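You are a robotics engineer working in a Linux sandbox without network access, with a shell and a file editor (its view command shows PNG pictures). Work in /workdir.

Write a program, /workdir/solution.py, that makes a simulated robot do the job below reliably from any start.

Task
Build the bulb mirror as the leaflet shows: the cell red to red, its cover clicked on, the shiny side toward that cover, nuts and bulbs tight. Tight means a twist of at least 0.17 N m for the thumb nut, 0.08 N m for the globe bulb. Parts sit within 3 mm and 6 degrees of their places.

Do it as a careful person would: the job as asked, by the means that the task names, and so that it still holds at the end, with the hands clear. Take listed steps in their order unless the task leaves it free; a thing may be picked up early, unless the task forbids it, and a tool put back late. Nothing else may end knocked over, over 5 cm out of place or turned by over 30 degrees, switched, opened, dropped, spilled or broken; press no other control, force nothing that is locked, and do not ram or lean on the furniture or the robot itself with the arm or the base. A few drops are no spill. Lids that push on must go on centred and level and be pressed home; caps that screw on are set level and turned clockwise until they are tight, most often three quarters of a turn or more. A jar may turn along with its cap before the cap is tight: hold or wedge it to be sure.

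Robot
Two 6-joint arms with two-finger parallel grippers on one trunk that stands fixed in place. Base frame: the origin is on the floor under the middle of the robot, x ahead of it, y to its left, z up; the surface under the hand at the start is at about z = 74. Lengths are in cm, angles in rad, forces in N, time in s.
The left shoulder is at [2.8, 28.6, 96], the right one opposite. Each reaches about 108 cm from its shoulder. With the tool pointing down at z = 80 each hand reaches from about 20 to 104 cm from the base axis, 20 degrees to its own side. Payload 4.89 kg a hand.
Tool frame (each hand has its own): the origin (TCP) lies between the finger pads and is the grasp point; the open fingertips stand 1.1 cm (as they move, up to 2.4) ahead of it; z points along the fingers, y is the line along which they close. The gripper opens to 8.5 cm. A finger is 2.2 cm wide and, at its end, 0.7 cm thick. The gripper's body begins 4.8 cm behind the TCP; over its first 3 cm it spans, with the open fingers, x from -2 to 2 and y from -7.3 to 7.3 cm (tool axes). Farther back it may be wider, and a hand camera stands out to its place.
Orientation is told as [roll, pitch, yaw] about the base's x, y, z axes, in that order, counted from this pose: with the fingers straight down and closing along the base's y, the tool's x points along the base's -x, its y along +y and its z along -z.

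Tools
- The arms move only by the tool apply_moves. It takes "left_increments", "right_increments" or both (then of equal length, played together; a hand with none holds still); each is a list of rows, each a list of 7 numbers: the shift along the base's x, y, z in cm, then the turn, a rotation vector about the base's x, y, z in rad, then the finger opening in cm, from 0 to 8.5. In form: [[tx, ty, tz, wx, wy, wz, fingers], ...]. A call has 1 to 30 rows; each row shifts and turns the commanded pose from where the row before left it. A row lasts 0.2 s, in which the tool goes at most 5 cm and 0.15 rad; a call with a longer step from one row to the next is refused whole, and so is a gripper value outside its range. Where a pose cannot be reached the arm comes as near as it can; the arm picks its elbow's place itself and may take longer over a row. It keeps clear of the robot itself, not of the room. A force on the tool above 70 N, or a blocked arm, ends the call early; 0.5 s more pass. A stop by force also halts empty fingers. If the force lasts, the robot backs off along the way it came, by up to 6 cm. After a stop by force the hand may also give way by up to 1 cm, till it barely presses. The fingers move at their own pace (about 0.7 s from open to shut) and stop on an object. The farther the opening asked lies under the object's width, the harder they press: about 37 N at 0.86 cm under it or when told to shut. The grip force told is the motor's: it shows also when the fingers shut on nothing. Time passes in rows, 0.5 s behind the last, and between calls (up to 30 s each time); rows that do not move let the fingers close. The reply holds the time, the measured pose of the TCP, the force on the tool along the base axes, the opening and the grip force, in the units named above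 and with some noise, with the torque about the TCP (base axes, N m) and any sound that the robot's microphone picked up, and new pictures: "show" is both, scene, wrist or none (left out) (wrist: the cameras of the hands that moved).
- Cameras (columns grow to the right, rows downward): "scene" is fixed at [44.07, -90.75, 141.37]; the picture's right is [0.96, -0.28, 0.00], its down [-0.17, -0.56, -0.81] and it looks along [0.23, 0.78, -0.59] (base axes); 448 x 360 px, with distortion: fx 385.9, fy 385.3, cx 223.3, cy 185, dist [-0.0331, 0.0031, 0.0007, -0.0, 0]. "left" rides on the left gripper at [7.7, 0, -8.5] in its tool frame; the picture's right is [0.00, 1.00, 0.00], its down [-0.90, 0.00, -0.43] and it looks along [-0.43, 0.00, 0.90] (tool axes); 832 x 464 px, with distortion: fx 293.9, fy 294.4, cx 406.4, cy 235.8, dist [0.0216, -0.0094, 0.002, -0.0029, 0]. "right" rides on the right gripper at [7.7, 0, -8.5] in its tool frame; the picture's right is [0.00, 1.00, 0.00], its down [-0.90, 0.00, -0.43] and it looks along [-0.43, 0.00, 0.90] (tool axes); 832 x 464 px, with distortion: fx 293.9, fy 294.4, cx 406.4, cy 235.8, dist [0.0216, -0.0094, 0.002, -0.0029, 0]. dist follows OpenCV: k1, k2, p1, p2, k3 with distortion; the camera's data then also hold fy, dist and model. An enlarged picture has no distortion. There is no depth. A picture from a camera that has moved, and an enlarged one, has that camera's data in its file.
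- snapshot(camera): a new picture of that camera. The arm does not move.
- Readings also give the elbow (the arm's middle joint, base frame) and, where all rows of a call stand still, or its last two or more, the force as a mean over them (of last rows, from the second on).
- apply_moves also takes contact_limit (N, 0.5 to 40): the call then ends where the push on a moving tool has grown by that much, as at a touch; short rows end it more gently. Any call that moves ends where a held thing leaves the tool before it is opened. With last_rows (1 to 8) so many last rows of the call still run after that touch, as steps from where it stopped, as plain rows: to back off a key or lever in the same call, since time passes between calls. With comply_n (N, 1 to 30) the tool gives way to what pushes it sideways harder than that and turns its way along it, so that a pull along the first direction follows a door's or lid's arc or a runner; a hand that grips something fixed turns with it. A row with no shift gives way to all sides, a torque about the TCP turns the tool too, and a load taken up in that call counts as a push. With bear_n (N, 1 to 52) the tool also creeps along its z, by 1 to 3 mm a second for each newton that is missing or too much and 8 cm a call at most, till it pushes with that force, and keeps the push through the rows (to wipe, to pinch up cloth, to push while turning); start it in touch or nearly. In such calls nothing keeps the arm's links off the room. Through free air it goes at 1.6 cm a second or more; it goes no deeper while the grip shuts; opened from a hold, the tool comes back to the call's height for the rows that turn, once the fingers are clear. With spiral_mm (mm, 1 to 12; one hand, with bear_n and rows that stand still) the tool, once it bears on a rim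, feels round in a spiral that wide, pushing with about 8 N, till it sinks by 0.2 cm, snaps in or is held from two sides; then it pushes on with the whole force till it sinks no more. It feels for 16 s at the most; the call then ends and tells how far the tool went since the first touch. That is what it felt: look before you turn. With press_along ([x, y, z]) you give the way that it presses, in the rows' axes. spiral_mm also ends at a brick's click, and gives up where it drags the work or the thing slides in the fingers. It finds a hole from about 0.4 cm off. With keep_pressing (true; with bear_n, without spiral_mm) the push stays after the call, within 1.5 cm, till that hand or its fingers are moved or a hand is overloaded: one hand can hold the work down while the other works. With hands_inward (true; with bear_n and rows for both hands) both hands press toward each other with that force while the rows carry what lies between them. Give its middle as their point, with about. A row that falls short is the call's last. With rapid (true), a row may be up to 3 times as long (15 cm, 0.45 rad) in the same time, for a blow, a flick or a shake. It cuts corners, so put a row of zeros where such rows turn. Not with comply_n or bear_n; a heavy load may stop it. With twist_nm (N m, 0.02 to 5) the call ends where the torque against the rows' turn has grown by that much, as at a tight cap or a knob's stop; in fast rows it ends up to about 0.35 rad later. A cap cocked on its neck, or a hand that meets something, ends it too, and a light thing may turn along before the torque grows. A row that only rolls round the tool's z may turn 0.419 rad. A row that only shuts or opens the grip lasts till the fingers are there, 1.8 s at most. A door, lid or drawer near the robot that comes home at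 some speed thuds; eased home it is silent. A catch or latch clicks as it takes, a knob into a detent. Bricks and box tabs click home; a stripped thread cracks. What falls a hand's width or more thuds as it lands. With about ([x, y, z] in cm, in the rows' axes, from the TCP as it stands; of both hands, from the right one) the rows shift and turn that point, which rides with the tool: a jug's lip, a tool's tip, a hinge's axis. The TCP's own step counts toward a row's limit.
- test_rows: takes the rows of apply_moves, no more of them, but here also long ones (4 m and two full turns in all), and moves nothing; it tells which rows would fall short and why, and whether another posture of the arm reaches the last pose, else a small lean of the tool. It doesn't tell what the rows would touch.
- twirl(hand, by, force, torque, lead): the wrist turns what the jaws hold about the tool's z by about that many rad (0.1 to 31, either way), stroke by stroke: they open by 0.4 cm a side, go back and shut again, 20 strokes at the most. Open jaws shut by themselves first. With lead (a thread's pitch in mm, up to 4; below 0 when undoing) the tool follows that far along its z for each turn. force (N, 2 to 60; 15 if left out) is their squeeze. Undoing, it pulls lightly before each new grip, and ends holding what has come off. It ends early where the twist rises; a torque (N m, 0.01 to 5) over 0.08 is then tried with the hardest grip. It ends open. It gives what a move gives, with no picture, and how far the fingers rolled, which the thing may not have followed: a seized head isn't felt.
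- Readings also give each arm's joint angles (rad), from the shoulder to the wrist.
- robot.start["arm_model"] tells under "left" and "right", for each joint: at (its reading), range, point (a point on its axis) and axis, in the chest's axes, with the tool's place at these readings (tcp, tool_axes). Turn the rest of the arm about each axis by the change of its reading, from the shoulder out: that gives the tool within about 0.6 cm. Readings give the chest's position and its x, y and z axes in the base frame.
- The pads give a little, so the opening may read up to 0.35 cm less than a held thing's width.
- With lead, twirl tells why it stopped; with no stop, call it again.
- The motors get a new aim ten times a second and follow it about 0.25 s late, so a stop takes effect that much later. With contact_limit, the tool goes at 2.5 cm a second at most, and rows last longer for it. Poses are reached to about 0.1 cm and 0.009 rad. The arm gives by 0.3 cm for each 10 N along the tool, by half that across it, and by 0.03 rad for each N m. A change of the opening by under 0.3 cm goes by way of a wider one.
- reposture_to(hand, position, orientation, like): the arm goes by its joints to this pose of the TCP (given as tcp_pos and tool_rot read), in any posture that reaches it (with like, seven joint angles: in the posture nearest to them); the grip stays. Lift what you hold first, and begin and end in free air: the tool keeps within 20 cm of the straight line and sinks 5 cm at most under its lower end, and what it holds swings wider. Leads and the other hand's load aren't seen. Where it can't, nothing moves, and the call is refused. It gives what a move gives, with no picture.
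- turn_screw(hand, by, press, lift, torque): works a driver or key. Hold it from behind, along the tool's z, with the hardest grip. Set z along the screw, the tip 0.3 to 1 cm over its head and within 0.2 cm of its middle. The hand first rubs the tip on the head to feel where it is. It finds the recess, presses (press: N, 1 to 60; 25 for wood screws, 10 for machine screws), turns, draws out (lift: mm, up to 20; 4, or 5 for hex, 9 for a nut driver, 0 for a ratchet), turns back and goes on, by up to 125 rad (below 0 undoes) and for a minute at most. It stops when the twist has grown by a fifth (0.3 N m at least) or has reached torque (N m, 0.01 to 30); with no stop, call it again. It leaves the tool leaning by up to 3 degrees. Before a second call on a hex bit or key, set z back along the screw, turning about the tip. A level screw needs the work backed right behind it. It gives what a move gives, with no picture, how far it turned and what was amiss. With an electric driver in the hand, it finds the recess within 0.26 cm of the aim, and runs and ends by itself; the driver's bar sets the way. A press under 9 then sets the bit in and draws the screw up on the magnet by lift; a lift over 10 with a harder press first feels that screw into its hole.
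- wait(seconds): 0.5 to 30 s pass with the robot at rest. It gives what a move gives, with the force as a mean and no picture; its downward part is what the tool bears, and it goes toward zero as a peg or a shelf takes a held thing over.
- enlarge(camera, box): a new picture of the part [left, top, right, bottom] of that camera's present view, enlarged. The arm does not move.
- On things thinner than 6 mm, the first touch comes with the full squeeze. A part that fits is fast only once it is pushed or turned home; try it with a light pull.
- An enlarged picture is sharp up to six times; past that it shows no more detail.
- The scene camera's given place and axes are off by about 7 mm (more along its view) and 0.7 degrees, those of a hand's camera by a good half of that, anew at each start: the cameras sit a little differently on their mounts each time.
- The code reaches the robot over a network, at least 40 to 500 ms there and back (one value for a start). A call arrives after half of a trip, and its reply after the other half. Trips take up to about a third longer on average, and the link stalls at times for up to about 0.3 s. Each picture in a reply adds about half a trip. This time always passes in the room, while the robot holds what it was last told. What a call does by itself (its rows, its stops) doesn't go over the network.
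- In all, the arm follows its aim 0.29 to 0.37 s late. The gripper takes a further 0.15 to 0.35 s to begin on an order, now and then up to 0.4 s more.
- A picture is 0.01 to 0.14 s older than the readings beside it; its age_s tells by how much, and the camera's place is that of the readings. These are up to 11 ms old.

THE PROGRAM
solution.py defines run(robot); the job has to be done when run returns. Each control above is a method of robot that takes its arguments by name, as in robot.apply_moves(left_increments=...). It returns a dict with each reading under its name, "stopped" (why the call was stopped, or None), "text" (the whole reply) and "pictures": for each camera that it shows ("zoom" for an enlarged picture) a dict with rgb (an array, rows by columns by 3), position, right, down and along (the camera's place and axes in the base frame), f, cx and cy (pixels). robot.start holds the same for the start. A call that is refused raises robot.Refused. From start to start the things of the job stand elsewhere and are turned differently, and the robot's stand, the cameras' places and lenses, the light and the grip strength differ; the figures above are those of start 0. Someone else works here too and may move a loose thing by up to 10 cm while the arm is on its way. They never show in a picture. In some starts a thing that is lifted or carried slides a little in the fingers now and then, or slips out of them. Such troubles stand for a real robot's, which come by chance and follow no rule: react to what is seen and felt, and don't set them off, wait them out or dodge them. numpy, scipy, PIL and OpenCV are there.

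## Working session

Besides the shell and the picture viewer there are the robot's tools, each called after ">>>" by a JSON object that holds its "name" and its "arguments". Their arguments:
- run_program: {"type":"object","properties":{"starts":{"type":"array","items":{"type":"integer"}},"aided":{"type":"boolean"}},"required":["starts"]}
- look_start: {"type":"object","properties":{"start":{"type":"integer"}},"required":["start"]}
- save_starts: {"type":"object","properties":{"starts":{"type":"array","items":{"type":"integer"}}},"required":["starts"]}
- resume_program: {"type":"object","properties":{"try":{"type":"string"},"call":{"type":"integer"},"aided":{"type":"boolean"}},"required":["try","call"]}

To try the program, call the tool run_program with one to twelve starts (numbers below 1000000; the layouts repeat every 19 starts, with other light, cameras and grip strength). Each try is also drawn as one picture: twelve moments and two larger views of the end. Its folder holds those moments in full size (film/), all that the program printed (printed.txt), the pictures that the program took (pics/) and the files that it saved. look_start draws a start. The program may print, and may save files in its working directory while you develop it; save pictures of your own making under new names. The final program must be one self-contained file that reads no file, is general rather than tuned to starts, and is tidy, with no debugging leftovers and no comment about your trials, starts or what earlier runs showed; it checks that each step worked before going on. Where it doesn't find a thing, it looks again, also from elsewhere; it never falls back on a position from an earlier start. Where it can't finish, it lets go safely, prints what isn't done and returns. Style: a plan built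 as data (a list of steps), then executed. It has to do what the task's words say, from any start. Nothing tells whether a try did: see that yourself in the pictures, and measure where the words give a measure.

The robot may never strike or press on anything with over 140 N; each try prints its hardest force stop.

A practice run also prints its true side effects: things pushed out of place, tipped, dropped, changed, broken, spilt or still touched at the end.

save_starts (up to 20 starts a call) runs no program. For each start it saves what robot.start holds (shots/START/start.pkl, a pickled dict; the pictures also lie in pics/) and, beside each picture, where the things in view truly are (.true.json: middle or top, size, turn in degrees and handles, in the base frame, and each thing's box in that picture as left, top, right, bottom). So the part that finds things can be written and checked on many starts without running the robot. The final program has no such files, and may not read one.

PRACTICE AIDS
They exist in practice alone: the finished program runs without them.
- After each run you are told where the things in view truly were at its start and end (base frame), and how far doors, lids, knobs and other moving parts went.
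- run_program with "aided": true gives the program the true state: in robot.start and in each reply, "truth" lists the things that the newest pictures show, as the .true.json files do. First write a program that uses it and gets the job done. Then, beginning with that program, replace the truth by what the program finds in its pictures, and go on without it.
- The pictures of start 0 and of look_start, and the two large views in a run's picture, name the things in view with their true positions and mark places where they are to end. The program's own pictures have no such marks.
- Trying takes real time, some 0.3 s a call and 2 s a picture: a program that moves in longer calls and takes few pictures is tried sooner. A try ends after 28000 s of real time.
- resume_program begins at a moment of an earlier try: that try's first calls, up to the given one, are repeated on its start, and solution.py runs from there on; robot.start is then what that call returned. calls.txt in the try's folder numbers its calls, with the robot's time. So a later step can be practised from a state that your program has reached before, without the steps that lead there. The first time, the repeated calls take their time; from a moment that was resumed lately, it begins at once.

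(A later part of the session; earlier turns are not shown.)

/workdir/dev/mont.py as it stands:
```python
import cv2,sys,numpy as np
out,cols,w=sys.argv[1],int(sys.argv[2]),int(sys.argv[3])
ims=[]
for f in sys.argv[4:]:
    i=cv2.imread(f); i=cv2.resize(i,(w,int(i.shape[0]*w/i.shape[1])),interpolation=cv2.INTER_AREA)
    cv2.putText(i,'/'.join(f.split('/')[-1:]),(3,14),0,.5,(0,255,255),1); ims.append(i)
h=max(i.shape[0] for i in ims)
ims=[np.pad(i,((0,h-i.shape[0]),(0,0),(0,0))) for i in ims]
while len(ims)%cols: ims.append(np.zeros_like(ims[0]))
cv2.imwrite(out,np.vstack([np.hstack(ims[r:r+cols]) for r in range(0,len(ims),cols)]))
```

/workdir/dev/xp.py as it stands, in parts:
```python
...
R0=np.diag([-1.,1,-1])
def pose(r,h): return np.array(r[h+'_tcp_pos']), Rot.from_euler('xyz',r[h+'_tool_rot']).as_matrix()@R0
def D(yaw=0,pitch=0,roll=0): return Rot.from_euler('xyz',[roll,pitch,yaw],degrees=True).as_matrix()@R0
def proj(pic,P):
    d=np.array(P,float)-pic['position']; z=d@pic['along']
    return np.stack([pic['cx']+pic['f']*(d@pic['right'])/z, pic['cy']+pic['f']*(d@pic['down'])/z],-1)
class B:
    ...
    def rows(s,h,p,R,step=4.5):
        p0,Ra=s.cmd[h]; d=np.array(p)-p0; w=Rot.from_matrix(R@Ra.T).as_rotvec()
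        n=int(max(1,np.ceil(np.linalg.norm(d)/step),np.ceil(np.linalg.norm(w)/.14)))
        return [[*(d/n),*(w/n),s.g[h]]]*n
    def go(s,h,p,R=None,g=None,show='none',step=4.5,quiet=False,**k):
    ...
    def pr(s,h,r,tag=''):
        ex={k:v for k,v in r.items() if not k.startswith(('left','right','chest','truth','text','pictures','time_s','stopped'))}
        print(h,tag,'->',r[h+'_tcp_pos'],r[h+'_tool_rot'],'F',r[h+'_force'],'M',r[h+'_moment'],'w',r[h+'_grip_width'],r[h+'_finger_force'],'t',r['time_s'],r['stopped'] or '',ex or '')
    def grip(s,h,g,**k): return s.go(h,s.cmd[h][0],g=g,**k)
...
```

View /workdir/tmp/m1.png

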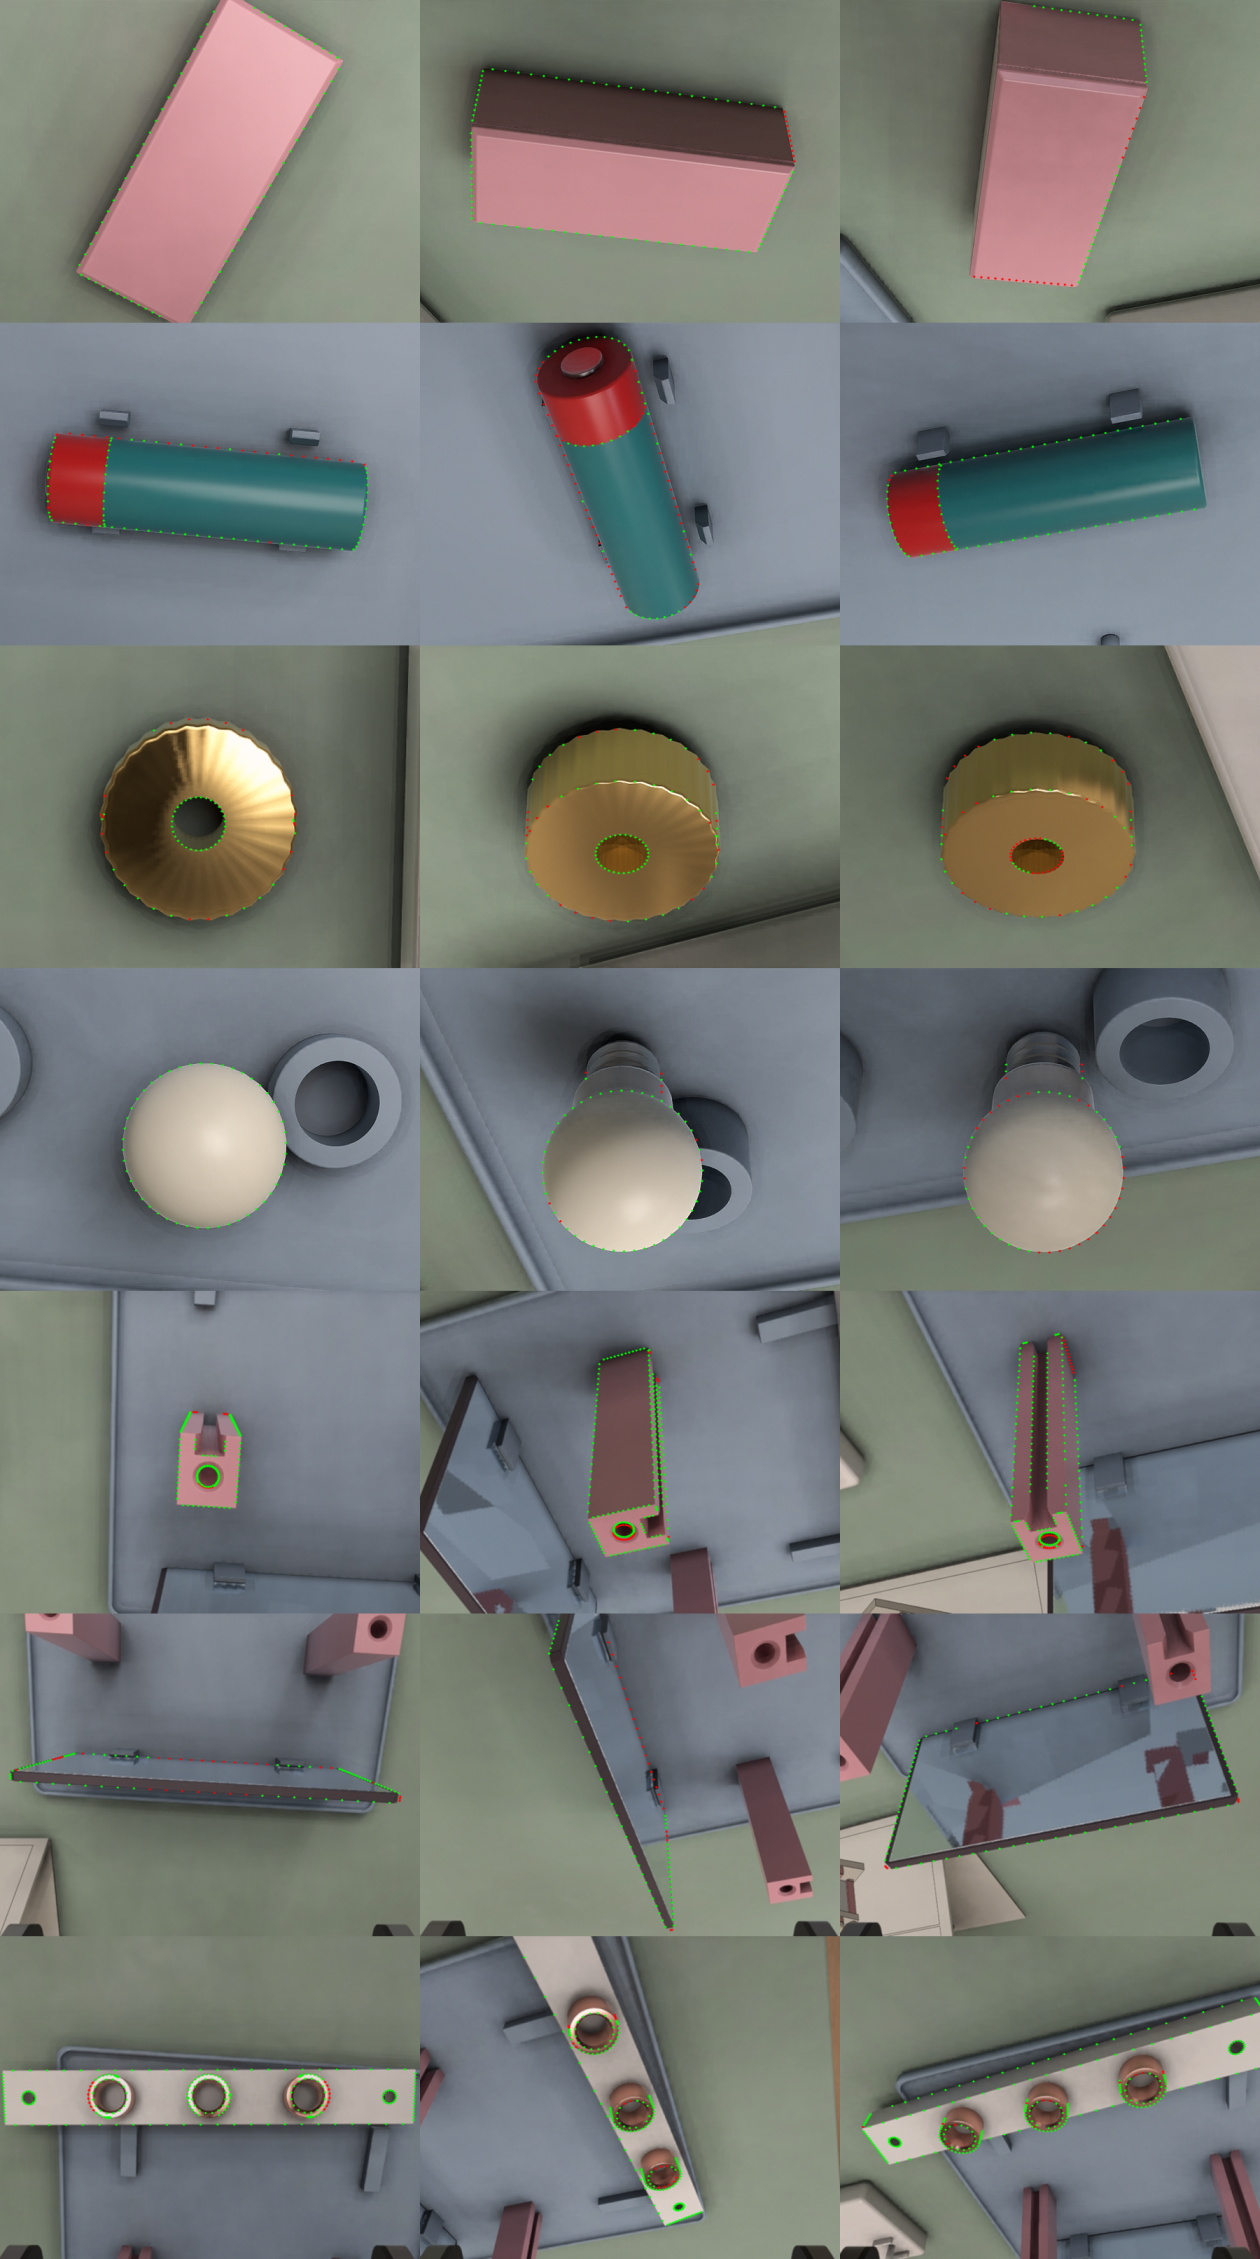

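```bash
cd /workdir
cat >> dev/xp.py <<'E'
    def to(s,h,p,R=None,fix=1,**k):
        R=s.cmd[h][1] if R is None else R
        r=s.go(h,p,R,quiet=True,**k)
        for _ in range(fix):
            s.cmd[h]=pose(r,h); r=s.go(h,p,R,quiet=True)
        s.pr(h,r,np.round(p,2)); return r
    def via(s,h,p,R,z=103,**k):
        q=s.cmd[h][0]; s.go(h,[q[0],q[1],z],quiet=True); s.go(h,[p[0],p[1],z],R,quiet=True); return s.to(h,p,R,**k)
    def down(s,h,d,lim,step=.4,**k):
        r=s.go(h,s.cmd[h][0]-[0,0,d],step=step,contact_limit=lim,**k); return r
    def bear(s,h,n,rows=6,**k):
        r=s.r.apply_moves(**{h+'_increments':[[0]*6+[s.g[h]]]*rows},bear_n=n,**k); s.cmd[h]=pose(r,h); s.pr(h,r,f'bear {n} {k}'); return r
    def snap(s,h,name):
        p=s.r.snapshot(camera=h)['pictures'][h]; s.pic=p; cv2.imwrite(name+'.png',p['rgb'][...,::-1]); pickle.dump(p,open(name+'.pkl','wb'))
    def side(s,P,rad,name):
        pic=s.r.snapshot(camera='scene')['pictures']['scene'] if not hasattr(s,'sc') else s.sc; s.sc=pic
        u=proj(pic,P); r=pic['f']*rad/((np.array(P)-pic['position'])@pic['along'])
        z=s.r.enlarge(camera='scene',box=[int(u[0]-r*1.24),int(u[1]-r),int(u[0]+r*1.24),int(u[1]+r)])['pictures']['zoom']; cv2.imwrite(name+'.png',z['rgb'][...,::-1])
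def log():
    sys.stdout=open('log.txt','w',buffering=1)
E
cat > solution.py <<'E'
import sys; sys.path.insert(0,'/workdir/dev')
from xp import *
def F(x,y,z): return np.array([60.463+y,6.979-x,74+z])
def run(robot):
    log(); b=B(robot); L,R='left','right'
    b.go(L,[45,50,104],D())
    b.g[R]=4
    b.via(R,[52.985,-17.738,80],D(84.2)); b.to(R,[52.985,-17.738,77.2]); b.grip(R,0); b.snap(R,'h_cell')
    b.via(R,F(0,-2.4,8),D(90),z=96); b.down(R,4,6); b.snap(R,'p_cell'); b.bear(R,10); b.bear(R,25); b.grip(R,3.5)
    b.go(R,F(0,-2.4,22)); b.snap(R,'a_cell')
    b.g[R]=5.5
    b.via(R,[46.628,-3.618,80],D(-29.37),z=96); b.to(R,[46.628,-3.618,77.25]); b.grip(R,0); b.snap(R,'h_cover')
    b.via(R,F(0,-2.4,9),D(-90),z=96); b.down(R,4.5,5); b.bear(R,10); b.bear(R,20);b.bear(R,35); b.snap(R,'p_cover'); b.grip(R,5)
    b.go(R,F(0,-2.4,22)); b.snap(R,'a_cover'); b.go(R,[45,-35,104],D())
    for k,(p,yaw) in enumerate((([62.173,30.692],90),([63.036,44.665],-90))):
        b.g[L]=4.5; x=-10 if yaw==90 else 10
        b.via(L,[*p,89],D(-3.53)); b.to(L,[*p,84.7]); b.grip(L,0)
        b.via(L,F(x,2,16.3+10.2+.6),D(yaw),z=103); b.snap(L,f'h_post{k}')
        b.down(L,3,4); b.down(L,b.cmd[L][0][2]-(74+2.2+10.2-.3),6,step=.5); b.bear(L,10); b.snap(L,f'p_post{k}'); b.grip(L,4.5)
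    b.g[L]=3
    b.via(L,[69.804,37.269,89],D(86.52)); b.to(L,[69.804,37.269,84.55]); b.grip(L,0)
    b.via(L,F(0,2,13.2+10.05+.6),D(90),z=103); b.snap(L,'h_panel'); b.side(F(0,2,14),12,'s_panel')
    b.down(L,3,4); b.down(L,b.cmd[L][0][2]-(74+2.2+10.05-.3),6,step=.5); b.bear(L,10); b.grip(L,3)
    b.g[L]=5.5
    Rb=Rot.from_euler('xz',[10,-89.63],degrees=True).as_matrix(); o=np.array([50.933,35.508,75.194]); Rt=Rb@R0@np.diag([-1,-1,1])
    Rt=Rb@np.diag([1,-1,-1.])
    b.via(L,o+Rb@[0,0,6],Rt); b.to(L,o+Rb@[0,0,2.7]); b.grip(L,0)
    b.via(L,F(0,2,16.3+2.7+.6),D(90),z=100); b.snap(L,'h_bar')
    b.down(L,4.2,4); b.bear(L,10); b.grip(L,5); b.go(L,F(0,2,28)); b.snap(L,'a_bar'); b.go(L,[45,50,104],D())
    b.g[R]=4.5
    b.via(R,[61.761,-7.528,80],D(0)); b.to(R,[61.761,-7.528,76.75]); b.grip(R,0)
    b.via(R,F(10,2,16.3+2.75+.6),D(0),z=100); b.snap(R,'h_nut')
    b.down(R,2.2,3,step=.2); b.bear(R,4)
    r=robot.twirl(hand=R,by=12,force=15,torque=.22,lead=1); b.pr(R,r,'twirl'); print(r['text']); b.snap(R,'t_nut')
E
```

```text
(no output)
```

>>> {"name": "run_program", "arguments": {"starts": [2]}}

```text
start 2: the program ran to its end; ended at 250 s after 127 calls; force stops 4, the hardest at 106 N; side effects: mi foot is still touched; picture: runs/006_start2/film.png
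truly, at the start (base frame, cm): mirror foot middle [60.5, 7.0, 82.2], turned -90.0 degrees; grooved post middle [62.9, 44.7, 80.0], turned 176.0 degrees; grooved post middle [62.0, 30.7, 80.0], turned 176.0 degrees; mirror panel middle [69.8, 37.3, 79.9], turned -94.0 degrees; light bar middle [50.7, 35.5, 76.7], turned -90.0 degrees; battery cell middle [53.0, -17.8, 75.4], turned -96.0 degrees; battery cover middle [46.7, -3.6, 75.2], turned -29.0 degrees; thumb nut middle [68.7, -12.2, 74.9], turned 70.0 degrees; thumb nut middle [61.8, -7.5, 74.6], turned 84.0 degrees; globe bulb middle [51.2, 8.9, 76.2], turned -116.0 degrees; globe bulb middle [67.7, -20.7, 76.7], turned -86.0 degrees; globe bulb middle [68.8, -1.3, 76.2], turned -175.0 degrees; frame tray middle [60.7, 37.8, 75.7], turned -94.0 degrees; bulb tray middle [59.0, -24.4, 75.0], turned -96.0 degrees; mirror leaflet middle [84.7, 4.8, 87.3], turned -90.0 degrees
truly, at the end (base frame, cm): mirror foot middle [60.5, 7.1, 82.2], turned -90.0 degrees; grooved post middle [62.5, -2.7, 81.7], turned 90.0 degrees; grooved post middle [62.5, 16.9, 81.7], turned -90.0 degrees; mirror panel middle [62.6, 7.0, 81.6], turned -90.0 degrees; light bar middle [62.6, 7.2, 88.8], turned -90.0 degrees; battery cover middle [58.1, 7.1, 77.5], turned -90.0 degrees; thumb nut middle [68.7, -12.2, 74.9], turned 70.0 degrees; thumb nut middle [61.8, -7.5, 74.6], turned 84.0 degrees; globe bulb middle [51.2, 8.9, 76.2], turned -116.0 degrees; globe bulb middle [67.7, -20.7, 76.7], turned -86.0 degrees; globe bulb middle [68.8, -1.3, 76.2], turned -175.0 degrees; mirror leaflet middle [84.7, 4.8, 87.3], turned -90.0 degrees; bulb tray middle [59.0, -24.4, 75.0], turned -96.0 degrees; frame tray middle [60.7, 37.8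, 75.7], turned -94.0 degrees
```

```bash
cd /workdir; d=$(ls -d runs/* | tail -1); grep -v '^left_\|^right_\|^chest' $d/log.txt | cut -c1-330; python3 dev/mont.py tmp/m1.png 3 600 $d/{h_cell,p_cell,a_cell,h_cover,p_cover,a_cover,h_post0,p_post0,h_post1,h_panel,h_bar,a_bar,h_nut,t_nut}.png
```

```text
left [ 45  50 104] -> [45.13, 49.95, 104.0] [-0.003, -0.003, 0.0] F [-0.5, 0.4, -0.1] M [-0.02, -0.03, 0.0] w 8.51 0.0 t 1.7  
right [ 52.98 -17.74  80.  ] -> [53.0, -17.63, 79.96] [-0.002, -0.002, 1.468] F [-0.2, 0.1, -0.4] M [-0.05, -0.03, 0.01] w 4.07 0.1 t 10.5  
right [ 52.98 -17.74  77.2 ] -> [52.92, -17.76, 77.19] [0.002, 0.0, 1.467] F [-0.1, 0.5, -0.5] M [0.0, 0.0, 0.0] w 4.07 0.1 t 13.2  
right [ 52.98 -17.74  77.2 ] -> [52.92, -17.76, 77.2] [0.002, 0.0, 1.477] F [0.9, -0.5, 0.6] M [0.03, 0.04, 0.02] w 1.82 29.0 t 15.0  
right [58.06  6.98 82.  ] -> [58.08, 6.95, 81.97] [0.0, 0.0, 1.573] F [-0.1, -1.4, -0.7] M [-0.01, 0.03, 0.01] w 1.82 28.7 t 23.3  
right [58.06  6.98 78.  ] -> [58.14, 7.02, 79.42] [0.002, -0.002, 1.573] F [-0.2, 0.0, -6.3] M [0.04, 0.01, 0.02] w 1.82 28.5 t 26.0 stopped in row 9 (right hand): the force on the tool changed by as much as was asked; the commanded pose now lies on the row's line, as far along as the tool got 
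right bear 10 {} -> [58.15, 7.03, 79.09] [0.0, -0.002, 1.573] F [-4.4, -3.1, 10.7] M [-0.03, 0.09, 0.03] w 1.82 28.8 t 29.0  {'heard': 'snap'}
right bear 25 {} -> [58.16, 7.04, 78.99] [-0.002, -0.002, 1.574] F [-7.4, -5.4, 23.1] M [-0.09, 0.12, 0.03] w 1.82 28.8 t 31.2  
right [58.16  7.04 78.99] -> [58.15, 7.03, 79.0] [-0.002, -0.002, 1.574] F [0.1, -0.1, -0.6] M [0.0, 0.0, 0.01] w 3.48 0.0 t 33.3  
right [58.06  6.98 96.  ] -> [58.04, 6.95, 94.81] [-0.004, -0.002, 1.574] F [-0.1, -1.1, -0.2] M [-0.02, -0.01, 0.04] w 3.48 0.2 t 35.2  
right [46.63 -3.62 80.  ] -> [46.69, -3.67, 80.03] [0.002, 0.002, -0.508] F [0.2, 0.2, -0.7] M [0.0, -0.02, -0.04] w 5.51 0.1 t 45.0  
right [46.63 -3.62 77.25] -> [46.68, -3.66, 77.2] [0.002, 0.002, -0.508] F [0.2, -0.6, 0.7] M [-0.04, 0.01, -0.01] w 5.51 0.1 t 47.5  
right [46.63 -3.62 77.25] -> [46.68, -3.66, 77.2] [0.002, 0.001, -0.511] F [0.0, 0.8, -0.4] M [0.03, 0.02, 0.02] w 3.3 28.7 t 49.8  
right [58.06  6.98 83.  ] -> [58.11, 6.97, 82.91] [0.0, -0.003, -1.566] F [-0.3, -0.2, -0.2] M [-0.01, 0.02, 0.01] w 3.3 28.6 t 58.2  
right [58.06  6.98 78.5 ] -> [58.08, 6.98, 79.38] [0.0, 0.002, -1.566] F [-0.4, 0.9, 1.2] M [-0.01, -0.05, 0.01] w 3.3 28.8 t 61.4 stopped in row 12 (right hand): the force on the tool changed by as much as was asked; the commanded pose now lies on the row's line, as far along as the tool got {'heard': 'snap'}
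right bear 10 {} -> [58.08, 6.98, 79.38] [0.002, 0.0, -1.567] F [-2.5, -2.4, 12.3] M [-0.06, 0.03, -0.02] w 3.3 28.6 t 63.7  
right bear 20 {} -> [58.09, 6.98, 79.38] [0.002, 0.0, -1.567] F [-5.1, -3.6, 20.1] M [-0.1, 0.18, 0.0] w 3.3 28.4 t 66.0  
right bear 35 {} -> [58.1, 7.04, 78.97] [0.004, 0.005, -1.566] F [-7.2, -3.4, 30.8] M [-0.02, 0.21, -0.04] w 3.3 29.3 t 68.3  
right [58.1   7.04 78.97] -> [58.1, 7.04, 78.97] [0.002, 0.005, -1.567] F [0.5, -0.2, 0.0] M [-0.02, -0.01, 0.02] w 5.07 0.1 t 71.6  
right [58.06  6.98 96.  ] -> [58.0, 6.87, 94.54] [0.0, 0.0, -1.567] F [-0.6, -0.1, 0.2] M [0.02, 0.06, -0.01] w 5.01 0.0 t 73.5  
right [ 45 -35 104] -> [44.92, -35.16, 102.41] [0.002, -0.002, -0.002] F [0.0, -0.2, 0.5] M [0.0, 0.0, 0.01] w 5.05 0.1 t 77.7  
left [62.17 30.69 89.  ] -> [62.21, 30.69, 89.02] [0.0, 0.0, -0.056] F [0.6, 0.1, -0.8] M [-0.03, -0.01, 0.03] w 4.53 0.1 t 85.3  
left [62.17 30.69 84.7 ] -> [62.18, 30.74, 84.69] [0.0, 0.0, -0.058] F [-0.2, 0.4, -0.7] M [0.02, 0.02, 0.0] w 4.53 0.0 t 87.9  
left [62.17 30.69 84.7 ] -> [62.18, 30.74, 84.69] [0.0, 0.0, -0.058] F [0.5, -0.2, 0.4] M [0.02, 0.02, -0.01] w 1.98 28.4 t 89.8  
left [ 62.46  16.98 101.1 ] -> [62.53, 17.02, 101.17] [-0.007, 0.002, 1.569] F [0.4, -0.9, -0.4] M [0.02, 0.03, 0.02] w 1.98 29.0 t 97.8  
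left [62.46 16.98 98.1 ] -> [62.5, 17.02, 98.08] [-0.007, 0.002, 1.569] F [0.0, -0.1, -0.5] M [0.01, 0.0, 0.02] w 1.98 28.7 t 101.2  
left [62.46 16.98 86.1 ] -> [62.47, 17.0, 86.42] [-0.007, 0.002, 1.569] F [0.3, -0.6, -0.1] M [0.02, -0.03, 0.01] w 1.98 28.6 t 107.3 stopped in row 24 (left hand): the force on the tool changed by as much as was asked; the commanded pose now lies on the row's line, as far along as the tool got 
left bear 10 {} -> [62.52, 16.98, 86.41] [-0.003, 0.0, 1.569] F [-1.0, 0.1, 9.2] M [0.1, 0.19, 0.02] w 1.98 29.4 t 109.6  
left [62.52 16.98 86.41] -> [62.5, 16.99, 86.42] [-0.005, 0.002, 1.569] F [0.5, -1.2, 0.9] M [-0.02, -0.02, -0.01] w 4.53 0.0 t 112.6  
left [63.04 44.66 89.  ] -> [63.15, 44.68, 88.93] [-0.002, -0.005, -0.063] F [-0.3, 0.2, -0.1] M [0.02, 0.0, 0.0] w 4.53 0.1 t 121.3  
left [63.04 44.66 84.7 ] -> [63.02, 44.65, 84.66] [0.007, 0.004, -0.056] F [0.3, 0.8, 0.1] M [-0.01, -0.03, 0.01] w 4.53 0.2 t 123.9  
left [63.04 44.66 84.7 ] -> [63.02, 44.64, 84.67] [0.006, 0.004, -0.057] F [-1.0, 0.3, 0.0] M [-0.01, -0.02, 0.03] w 1.99 28.9 t 126.4  
left [ 62.46  -3.02 101.1 ] -> [62.48, -3.06, 101.12] [0.002, 0.0, -1.567] F [-0.6, -0.3, -0.4] M [0.0, 0.0, 0.02] w 1.99 28.8 t 136.0  
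left [62.46 -3.02 98.1 ] -> [62.46, -3.01, 98.77] [0.002, 0.003, -1.567] F [-0.7, 1.0, -0.3] M [0.09, 0.01, 0.01] w 1.99 28.4 t 139.3 stopped in row 8 (left hand): the force on the tool changed by as much as was asked; the commanded pose now lies on the row's line, as far along as the tool got 
left [62.46 -3.01 86.1 ] -> [62.43, -2.98, 86.39] [0.002, 0.0, -1.567] F [-0.2, -0.1, 0.4] M [0.04, -0.02, 0.02] w 1.99 29.2 t 145.7 stopped in row 26 (left hand): the force on the tool changed by as much as was asked; the commanded pose now lies on the row's line, as far along as the tool got 
left bear 10 {} -> [62.46, -2.99, 86.39] [0.0, 0.002, -1.567] F [-0.7, 0.7, 9.9] M [0.11, 0.15, 0.0] w 1.99 28.6 t 148.1  
left [62.46 -2.99 86.39] -> [62.46, -2.98, 86.4] [0.002, 0.002, -1.567] F [0.4, 0.8, 0.4] M [0.01, 0.02, 0.01] w 4.53 0.1 t 151.1  
left [69.8  37.27 89.  ] -> [69.73, 37.26, 88.97] [0.0, 0.002, 1.506] F [1.3, -0.6, -1.1] M [0.0, -0.01, 0.01] w 2.99 0.0 t 161.8  
left [69.8  37.27 84.55] -> [69.86, 37.27, 84.5] [0.002, 0.002, 1.515] F [-0.2, -0.4, -0.5] M [0.01, -0.02, -0.03] w 2.99 0.0 t 164.4  
left [69.8  37.27 84.55] -> [69.87, 37.27, 84.5] [0.0, 0.002, 1.513] F [0.1, -0.2, 0.7] M [0.0, -0.04, -0.02] w 0.48 26.7 t 166.3  
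left [62.46  6.98 97.85] -> [62.42, 6.9, 97.85] [-0.002, 0.003, 1.573] F [-1.3, 0.0, -1.5] M [-0.01, 0.0, -0.01] w 0.48 26.8 t 173.7  
left [62.46  6.98 94.85] -> [62.47, 6.89, 94.79] [-0.002, 0.003, 1.573] F [0.2, 0.3, -0.7] M [0.02, -0.04, 0.02] w 0.48 26.5 t 178.4  
left [62.46  6.98 85.95] -> [62.51, 6.88, 86.2] [-0.002, 0.003, 1.573] F [0.3, 0.3, 0.4] M [-0.03, -0.01, 0.0] w 0.48 26.3 t 183.3 stopped in row 18 (left hand): the force on the tool changed by as much as was asked; the commanded pose now lies on the row's line, as far along as the tool got 
left bear 10 {} -> [62.54, 6.88, 86.2] [-0.002, 0.003, 1.573] F [-1.2, 1.7, 8.8] M [0.03, 0.11, -0.03] w 0.48 26.4 t 185.6  
left [62.54  6.88 86.2 ] -> [62.54, 6.88, 86.2] [-0.002, 0.003, 1.573] F [0.4, -1.3, 0.2] M [0.02, 0.0, -0.04] w 2.98 0.0 t 187.9  
left [49.89 35.5  81.1 ] -> [49.91, 35.58, 81.14] [-0.176, 0.004, 1.576] F [0.5, 1.0, -0.7] M [0.02, -0.03, -0.01] w 5.49 0.0 t 195.5  
left [50.46 35.5  77.85] -> [50.43, 35.47, 77.86] [-0.176, -0.005, 1.576] F [0.0, 0.0, 0.7] M [0.01, -0.01, -0.03] w 5.49 0.1 t 198.0  
left [50.46 35.5  77.85] -> [50.42, 35.44, 77.87] [-0.176, -0.005, 1.576] F [-0.2, 0.3, -0.1] M [0.03, 0.0, 0.0] w 2.99 28.8 t 199.8  
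left [62.46  6.98 93.6 ] -> [62.43, 6.94, 93.63] [-0.002, -0.004, 1.574] F [-0.1, 0.1, -0.5] M [0.03, 0.0, -0.03] w 2.99 29.2 t 208.8  
left [62.46  6.98 89.4 ] -> [62.52, 7.01, 92.78] [-0.002, -0.004, 1.574] F [0.3, -0.2, -1.1] M [-0.04, -0.02, 0.0] w 2.99 29.0 t 211.5 stopped in row 4 (left hand): the force on the tool changed by as much as was asked; the commanded pose now lies on the row's line, as far along as the tool got 
left bear 10 {} -> [62.53, 6.99, 90.37] [-0.002, -0.004, 1.574] F [0.6, 0.7, 0.0] M [0.03, -0.03, -0.01] w 2.99 28.9 t 213.8  
left [62.53  6.99 90.37] -> [62.53, 6.99, 90.38] [-0.002, -0.003, 1.565] F [0.0, -0.6, 0.1] M [0.06, 0.0, 0.02] w 5.04 0.0 t 215.6  
left [ 62.46   6.98 102.  ] -> [62.44, 7.01, 102.05] [-0.003, -0.003, 1.565] F [1.3, 1.1, -0.4] M [-0.02, -0.01, 0.05] w 5.04 0.0 t 217.3  
left [ 45  50 104] -> [44.78, 50.03, 104.02] [0.0, 0.002, -0.005] F [-1.0, -0.2, 0.2] M [-0.02, -0.01, 0.0] w 5.04 0.1 t 221.5  
right [61.76 -7.53 80.  ] -> [62.61, -7.95, 87.61] [0.082, -0.042, 0.009] F [0.9, -4.9, 1.2] M [0.21, -0.01, -0.01] w 4.49 0.2 t 229.7 stopped in row 2 (right hand): the force on the tool passed its limit at 106 N (the readings are from after the stop); the commanded pose is now the measured one {'stops so far': '2, the hardest 
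right [61.76 -7.53 76.75] -> [62.99, -8.4, 86.1] [0.188, -0.073, 0.004] F [-1.1, -10.7, 5.9] M [0.56, 0.01, 0.11] w 4.73 0.0 t 232.7 stopped in row 3 (right hand): the force on the tool passed its limit at 70 N (the readings are from after the stop); the commanded pose is now the measured one {'stops so far': '4, the hardest at 
right [62.99 -8.4  86.1 ] -> [62.95, -8.19, 86.11] [0.169, -0.071, 0.009] F [0.5, 1.4, -0.3] M [0.01, 0.02, -0.01] w 0.0 21.9 t 234.7  {'stops so far': '4, the hardest at 106 N'}
right [62.46 -3.02 93.65] -> [62.53, -2.97, 93.66] [0.002, 0.004, 0.003] F [0.4, -0.3, -0.8] M [0.02, -0.01, 0.02] w 0.0 22.0 t 241.0  {'stops so far': '4, the hardest at 106 N'}
right [62.46 -3.02 91.45] -> [62.51, -2.95, 92.69] [0.002, 0.004, 0.003] F [0.4, -0.6, 0.8] M [-0.01, 0.01, -0.02] w 0.0 21.5 t 244.3 stopped in row 8 (right hand): the force on the tool changed by as much as was asked; the commanded pose now lies on the row's line, as far along as the tool got {'stops so far': '4, the hardest a
right bear 4 {} -> [62.51, -2.94, 92.69] [0.002, 0.002, 0.003] F [-0.7, -1.1, 4.2] M [-0.01, 0.02, 0.0] w 0.0 19.1 t 246.5  {'stops so far': '4, the hardest at 106 N'}
right twirl -> [62.51, -2.94, 92.69] [0.002, 0.004, 0.003] F [0.9, 0.1, -0.2] M [-0.01, 0.01, 0.01] w 0.0 22.2 t 249.1 the jaws are shut, and hold nothing {'stops so far': '4, the hardest at 106 N', 'fingers rolled': 0.0, 'strokes': 0}
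time_s: 249.1
stops so far: 4, the hardest at 106 N
fingers rolled: 0.0
strokes: 0
stopped: the jaws are shut, and hold nothing
```

View /workdir/tmp/m1.png

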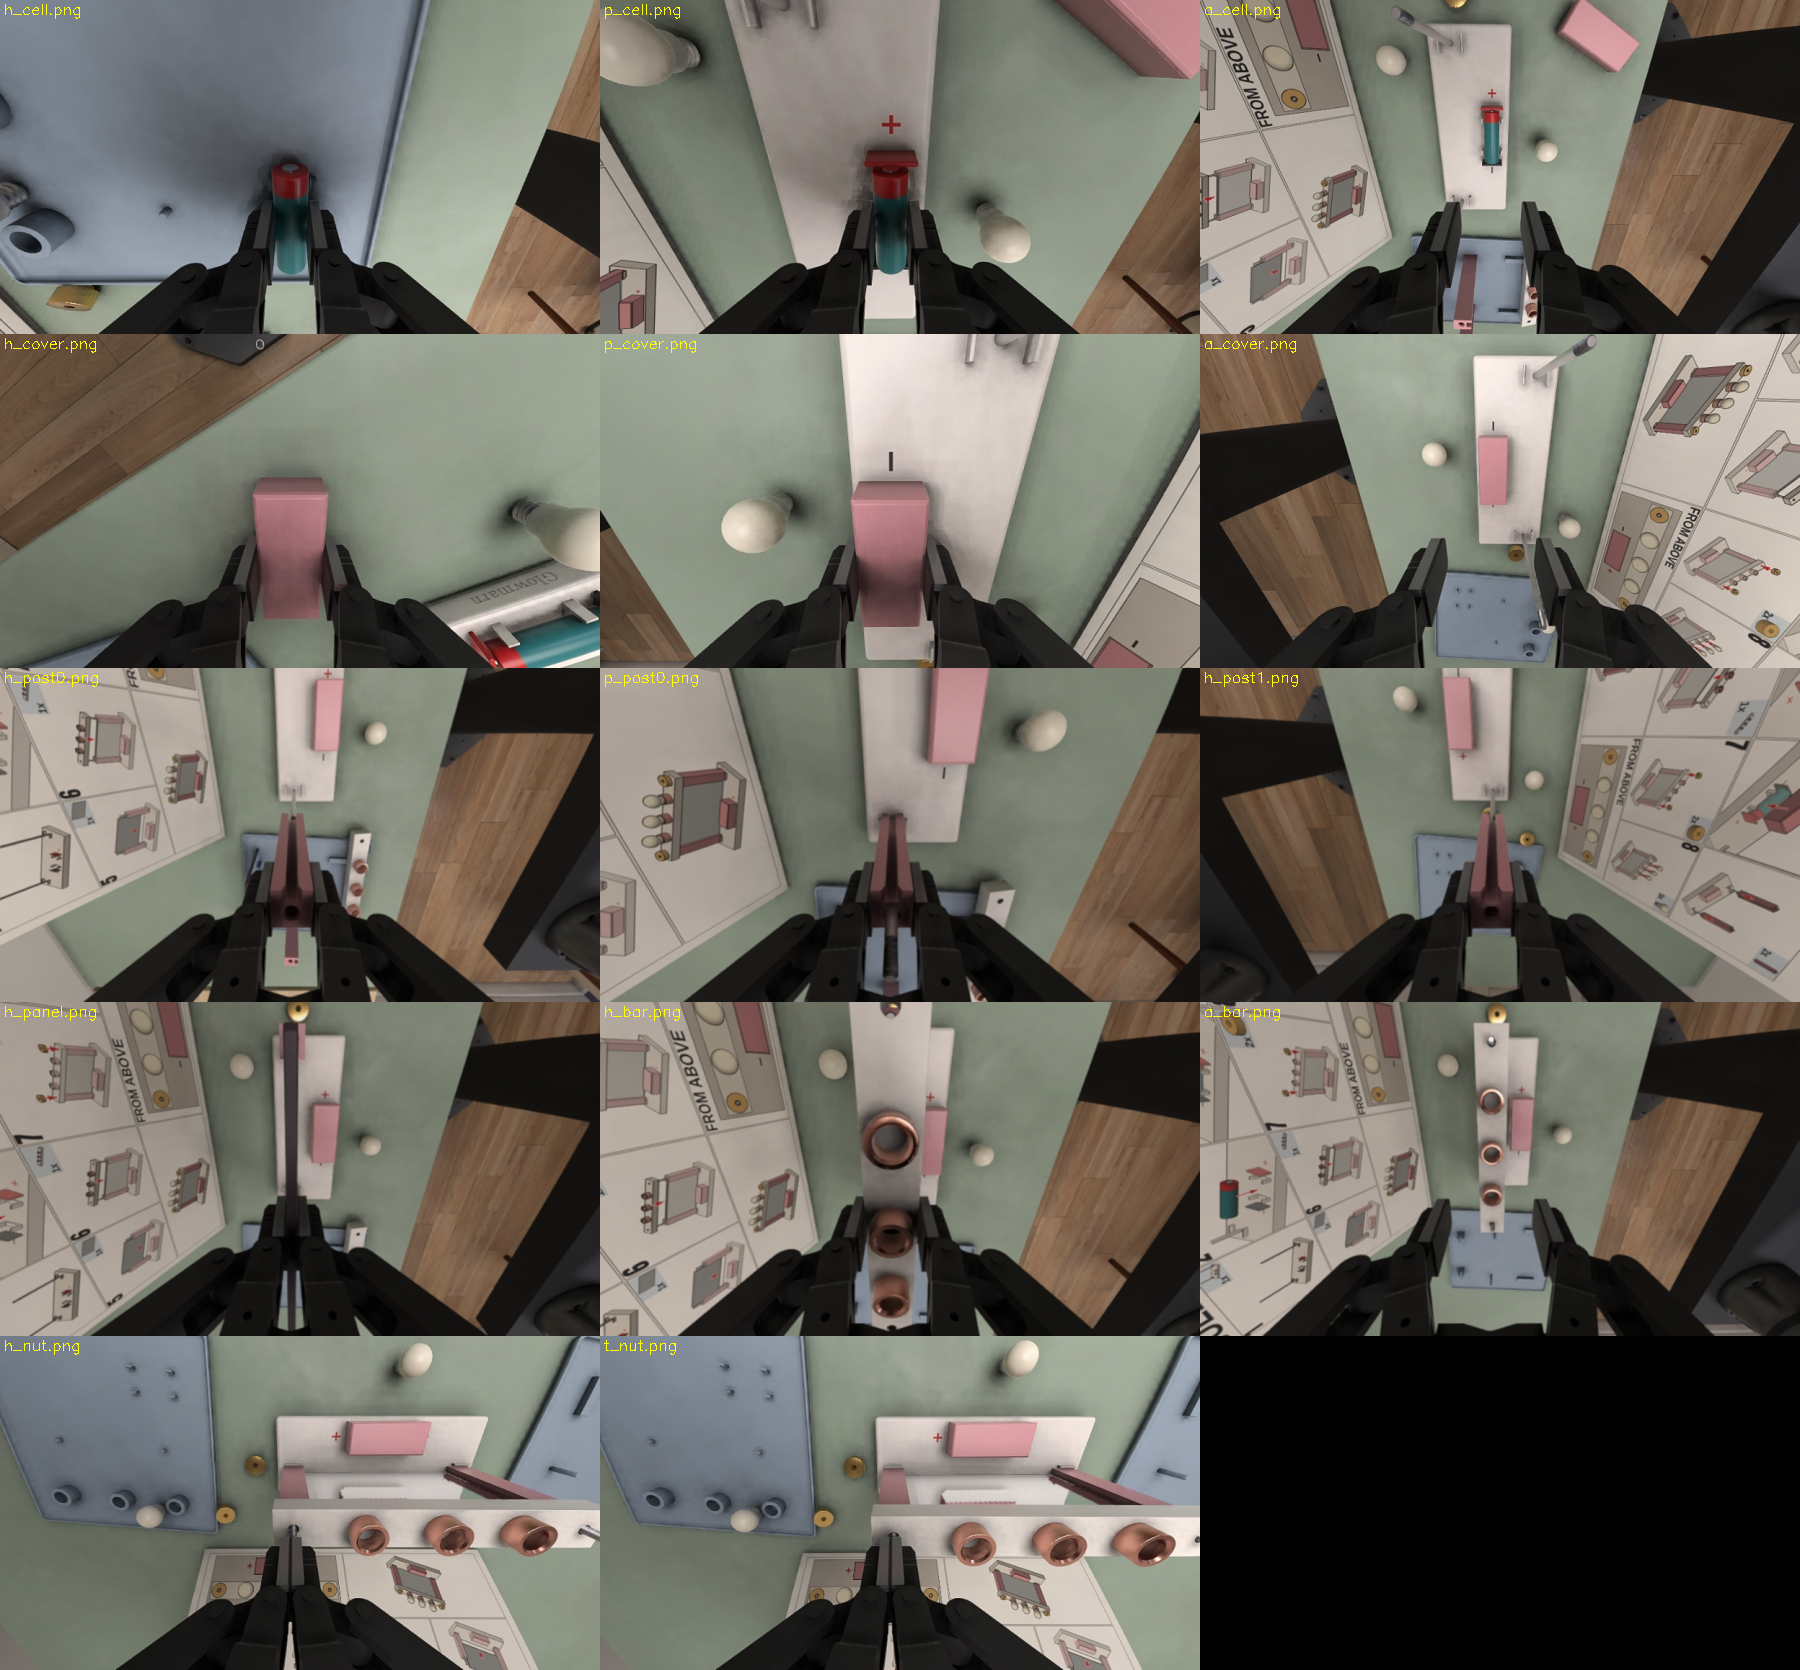

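```bash
cd /workdir
grep -n ' 2[12][0-9]\.' runs/006_start2/calls.txt | head -8
cat > solution.py <<'E'
import sys; sys.path.insert(0,'/workdir/dev')
from xp import *
def F(x,y,z): return np.array([60.52+y,7.1-x,74+z])
def run(robot):
    log(); b=B(robot); L,R='left','right'
    b.go(L,[45,50,104],D()); b.go(R,[45,-35,104],D())
    b.go(L,[45,15,108],D(0),g=8.5); b.go(R,[45,-25,108],D(90,-64.5)); b.go(R,[45,-12,113],D(90,-64.5)); b.go(R,*b.cmd[R]); b.snap(R,'g1')
    b.go(L,[45,15,108],D(90));  b.go(L,*b.cmd[L]); b.snap(R,'g2'); b.grip(L,2.4); b.go(L,*b.cmd[L]); b.snap(R,'g3')
    b.go(L,[45,50,104],D()); b.go(R,[45,-25,104],D(90))
    b.g[R]=4.2
    Rt=D(90,-12); n=np.array([61.761,-7.528,74.8])
    b.via(R,n-Rt@[0,0,9],Rt); b.go(R,n-Rt@[0,0,1.95],contact_limit=5,step=.5); b.grip(R,0); b.go(R,n-Rt@[0,0,9])
    n=np.array([47,-6,74.8]); b.go(R,n-Rt@[0,0,5]); b.down(R,0,3); b.go(R,n-Rt@[0,0,1.95]+[0,0,.5]); b.down(R,.8,3,step=.2); b.grip(R,4.2); b.go(R,n+[0,0,5],D(0))
    for i in range(4):
        r=b.go(R,*b.cmd[R]); 
    for i in range(5):
        b.cmd[R]=pose(r,R); b.r.apply_moves(right_increments=b.rows(R,n+[0,0,5],D(0))+[[0]*6+[4.2]]*0); b.cmd[R]=(n+[0,0,5],D(0)); r=b.go(R,*b.cmd[R])
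    b.to(R,n+[0,0,1.95]); b.grip(R,0)
    b.via(R,F(10,2,16.3+2.75+.6),D(0),z=100); b.snap(R,'h_nut')
    b.down(R,2.2,3,step=.2); b.bear(R,4)
    for i in range(4):
        r=robot.twirl(hand=R,by=12,force=15,torque=.22,lead=1); b.pr(R,r,'twirl'); b.snap(R,f't_nut{i}')
        if r['stopped']: break
E
```

```text
106:106 211.5 s apply_moves
107:107 213.8 s apply_moves
108:108 215.6 s apply_moves
109:109 217.3 s apply_moves
110:110 217.7 s snapshot
111:111 221.5 s apply_moves
112:112 223.4 s apply_moves
113:113 226.2 s apply_moves
```

>>> {"name": "resume_program", "arguments": {"try": "runs/006_start2", "call": 111}}

```text
start 2: the program ran to its end; ended at 443 s after 58 calls; force stops 0; side effects: mi nut1 is still touched; picture: runs/007_start2/film.png
truly, at the start (base frame, cm): mirror foot middle [60.5, 7.0, 82.2], turned -90.0 degrees; grooved post middle [62.9, 44.7, 80.0], turned 176.0 degrees; grooved post middle [62.0, 30.7, 80.0], turned 176.0 degrees; mirror panel middle [69.8, 37.3, 79.9], turned -94.0 degrees; light bar middle [50.7, 35.5, 76.7], turned -90.0 degrees; battery cell middle [53.0, -17.8, 75.4], turned -96.0 degrees; battery cover middle [46.7, -3.6, 75.2], turned -29.0 degrees; thumb nut middle [68.7, -12.2, 74.9], turned 70.0 degrees; thumb nut middle [61.8, -7.5, 74.6], turned 84.0 degrees; globe bulb middle [51.2, 8.9, 76.2], turned -116.0 degrees; globe bulb middle [67.7, -20.7, 76.7], turned -86.0 degrees; globe bulb middle [68.8, -1.3, 76.2], turned -175.0 degrees; frame tray middle [60.7, 37.8, 75.7], turned -94.0 degrees; bulb tray middle [59.0, -24.4, 75.0], turned -96.0 degrees; mirror leaflet middle [84.7, 4.8, 87.3], turned -90.0 degrees
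truly, at the end (base frame, cm): mirror foot middle [60.5, 7.0, 82.2], turned -90.0 degrees; grooved post middle [62.4, -2.9, 81.7], turned 90.0 degrees; grooved post middle [62.5, 16.8, 81.7], turned -91.0 degrees; mirror panel middle [62.5, 6.8, 81.6], turned -90.0 degrees; light bar middle [62.5, 7.0, 88.8], turned -90.0 degrees; battery cell middle [58.1, 7.0, 77.3], turned -90.0 degrees; battery cover middle [58.1, 7.0, 77.5], turned -90.0 degrees; thumb nut middle [68.7, -12.2, 74.9], turned 70.0 degrees; thumb nut middle [62.4, -3.0, 89.9], turned 133.0 degrees; globe bulb middle [51.2, 8.9, 76.2], turned -116.0 degrees; globe bulb middle [67.7, -20.7, 76.7], turned -86.0 degrees; globe bulb middle [68.8, -1.3, 76.2], turned -175.0 degrees; mirror leaflet middle [84.7, 4.8, 87.3], turned -90.0 degrees; bulb tray middle [59.0, -24.4, 75.0], turned -96.0 degrees; frame tray middle [60.7, 37.8, 75.7], turned -94.0 degrees
```

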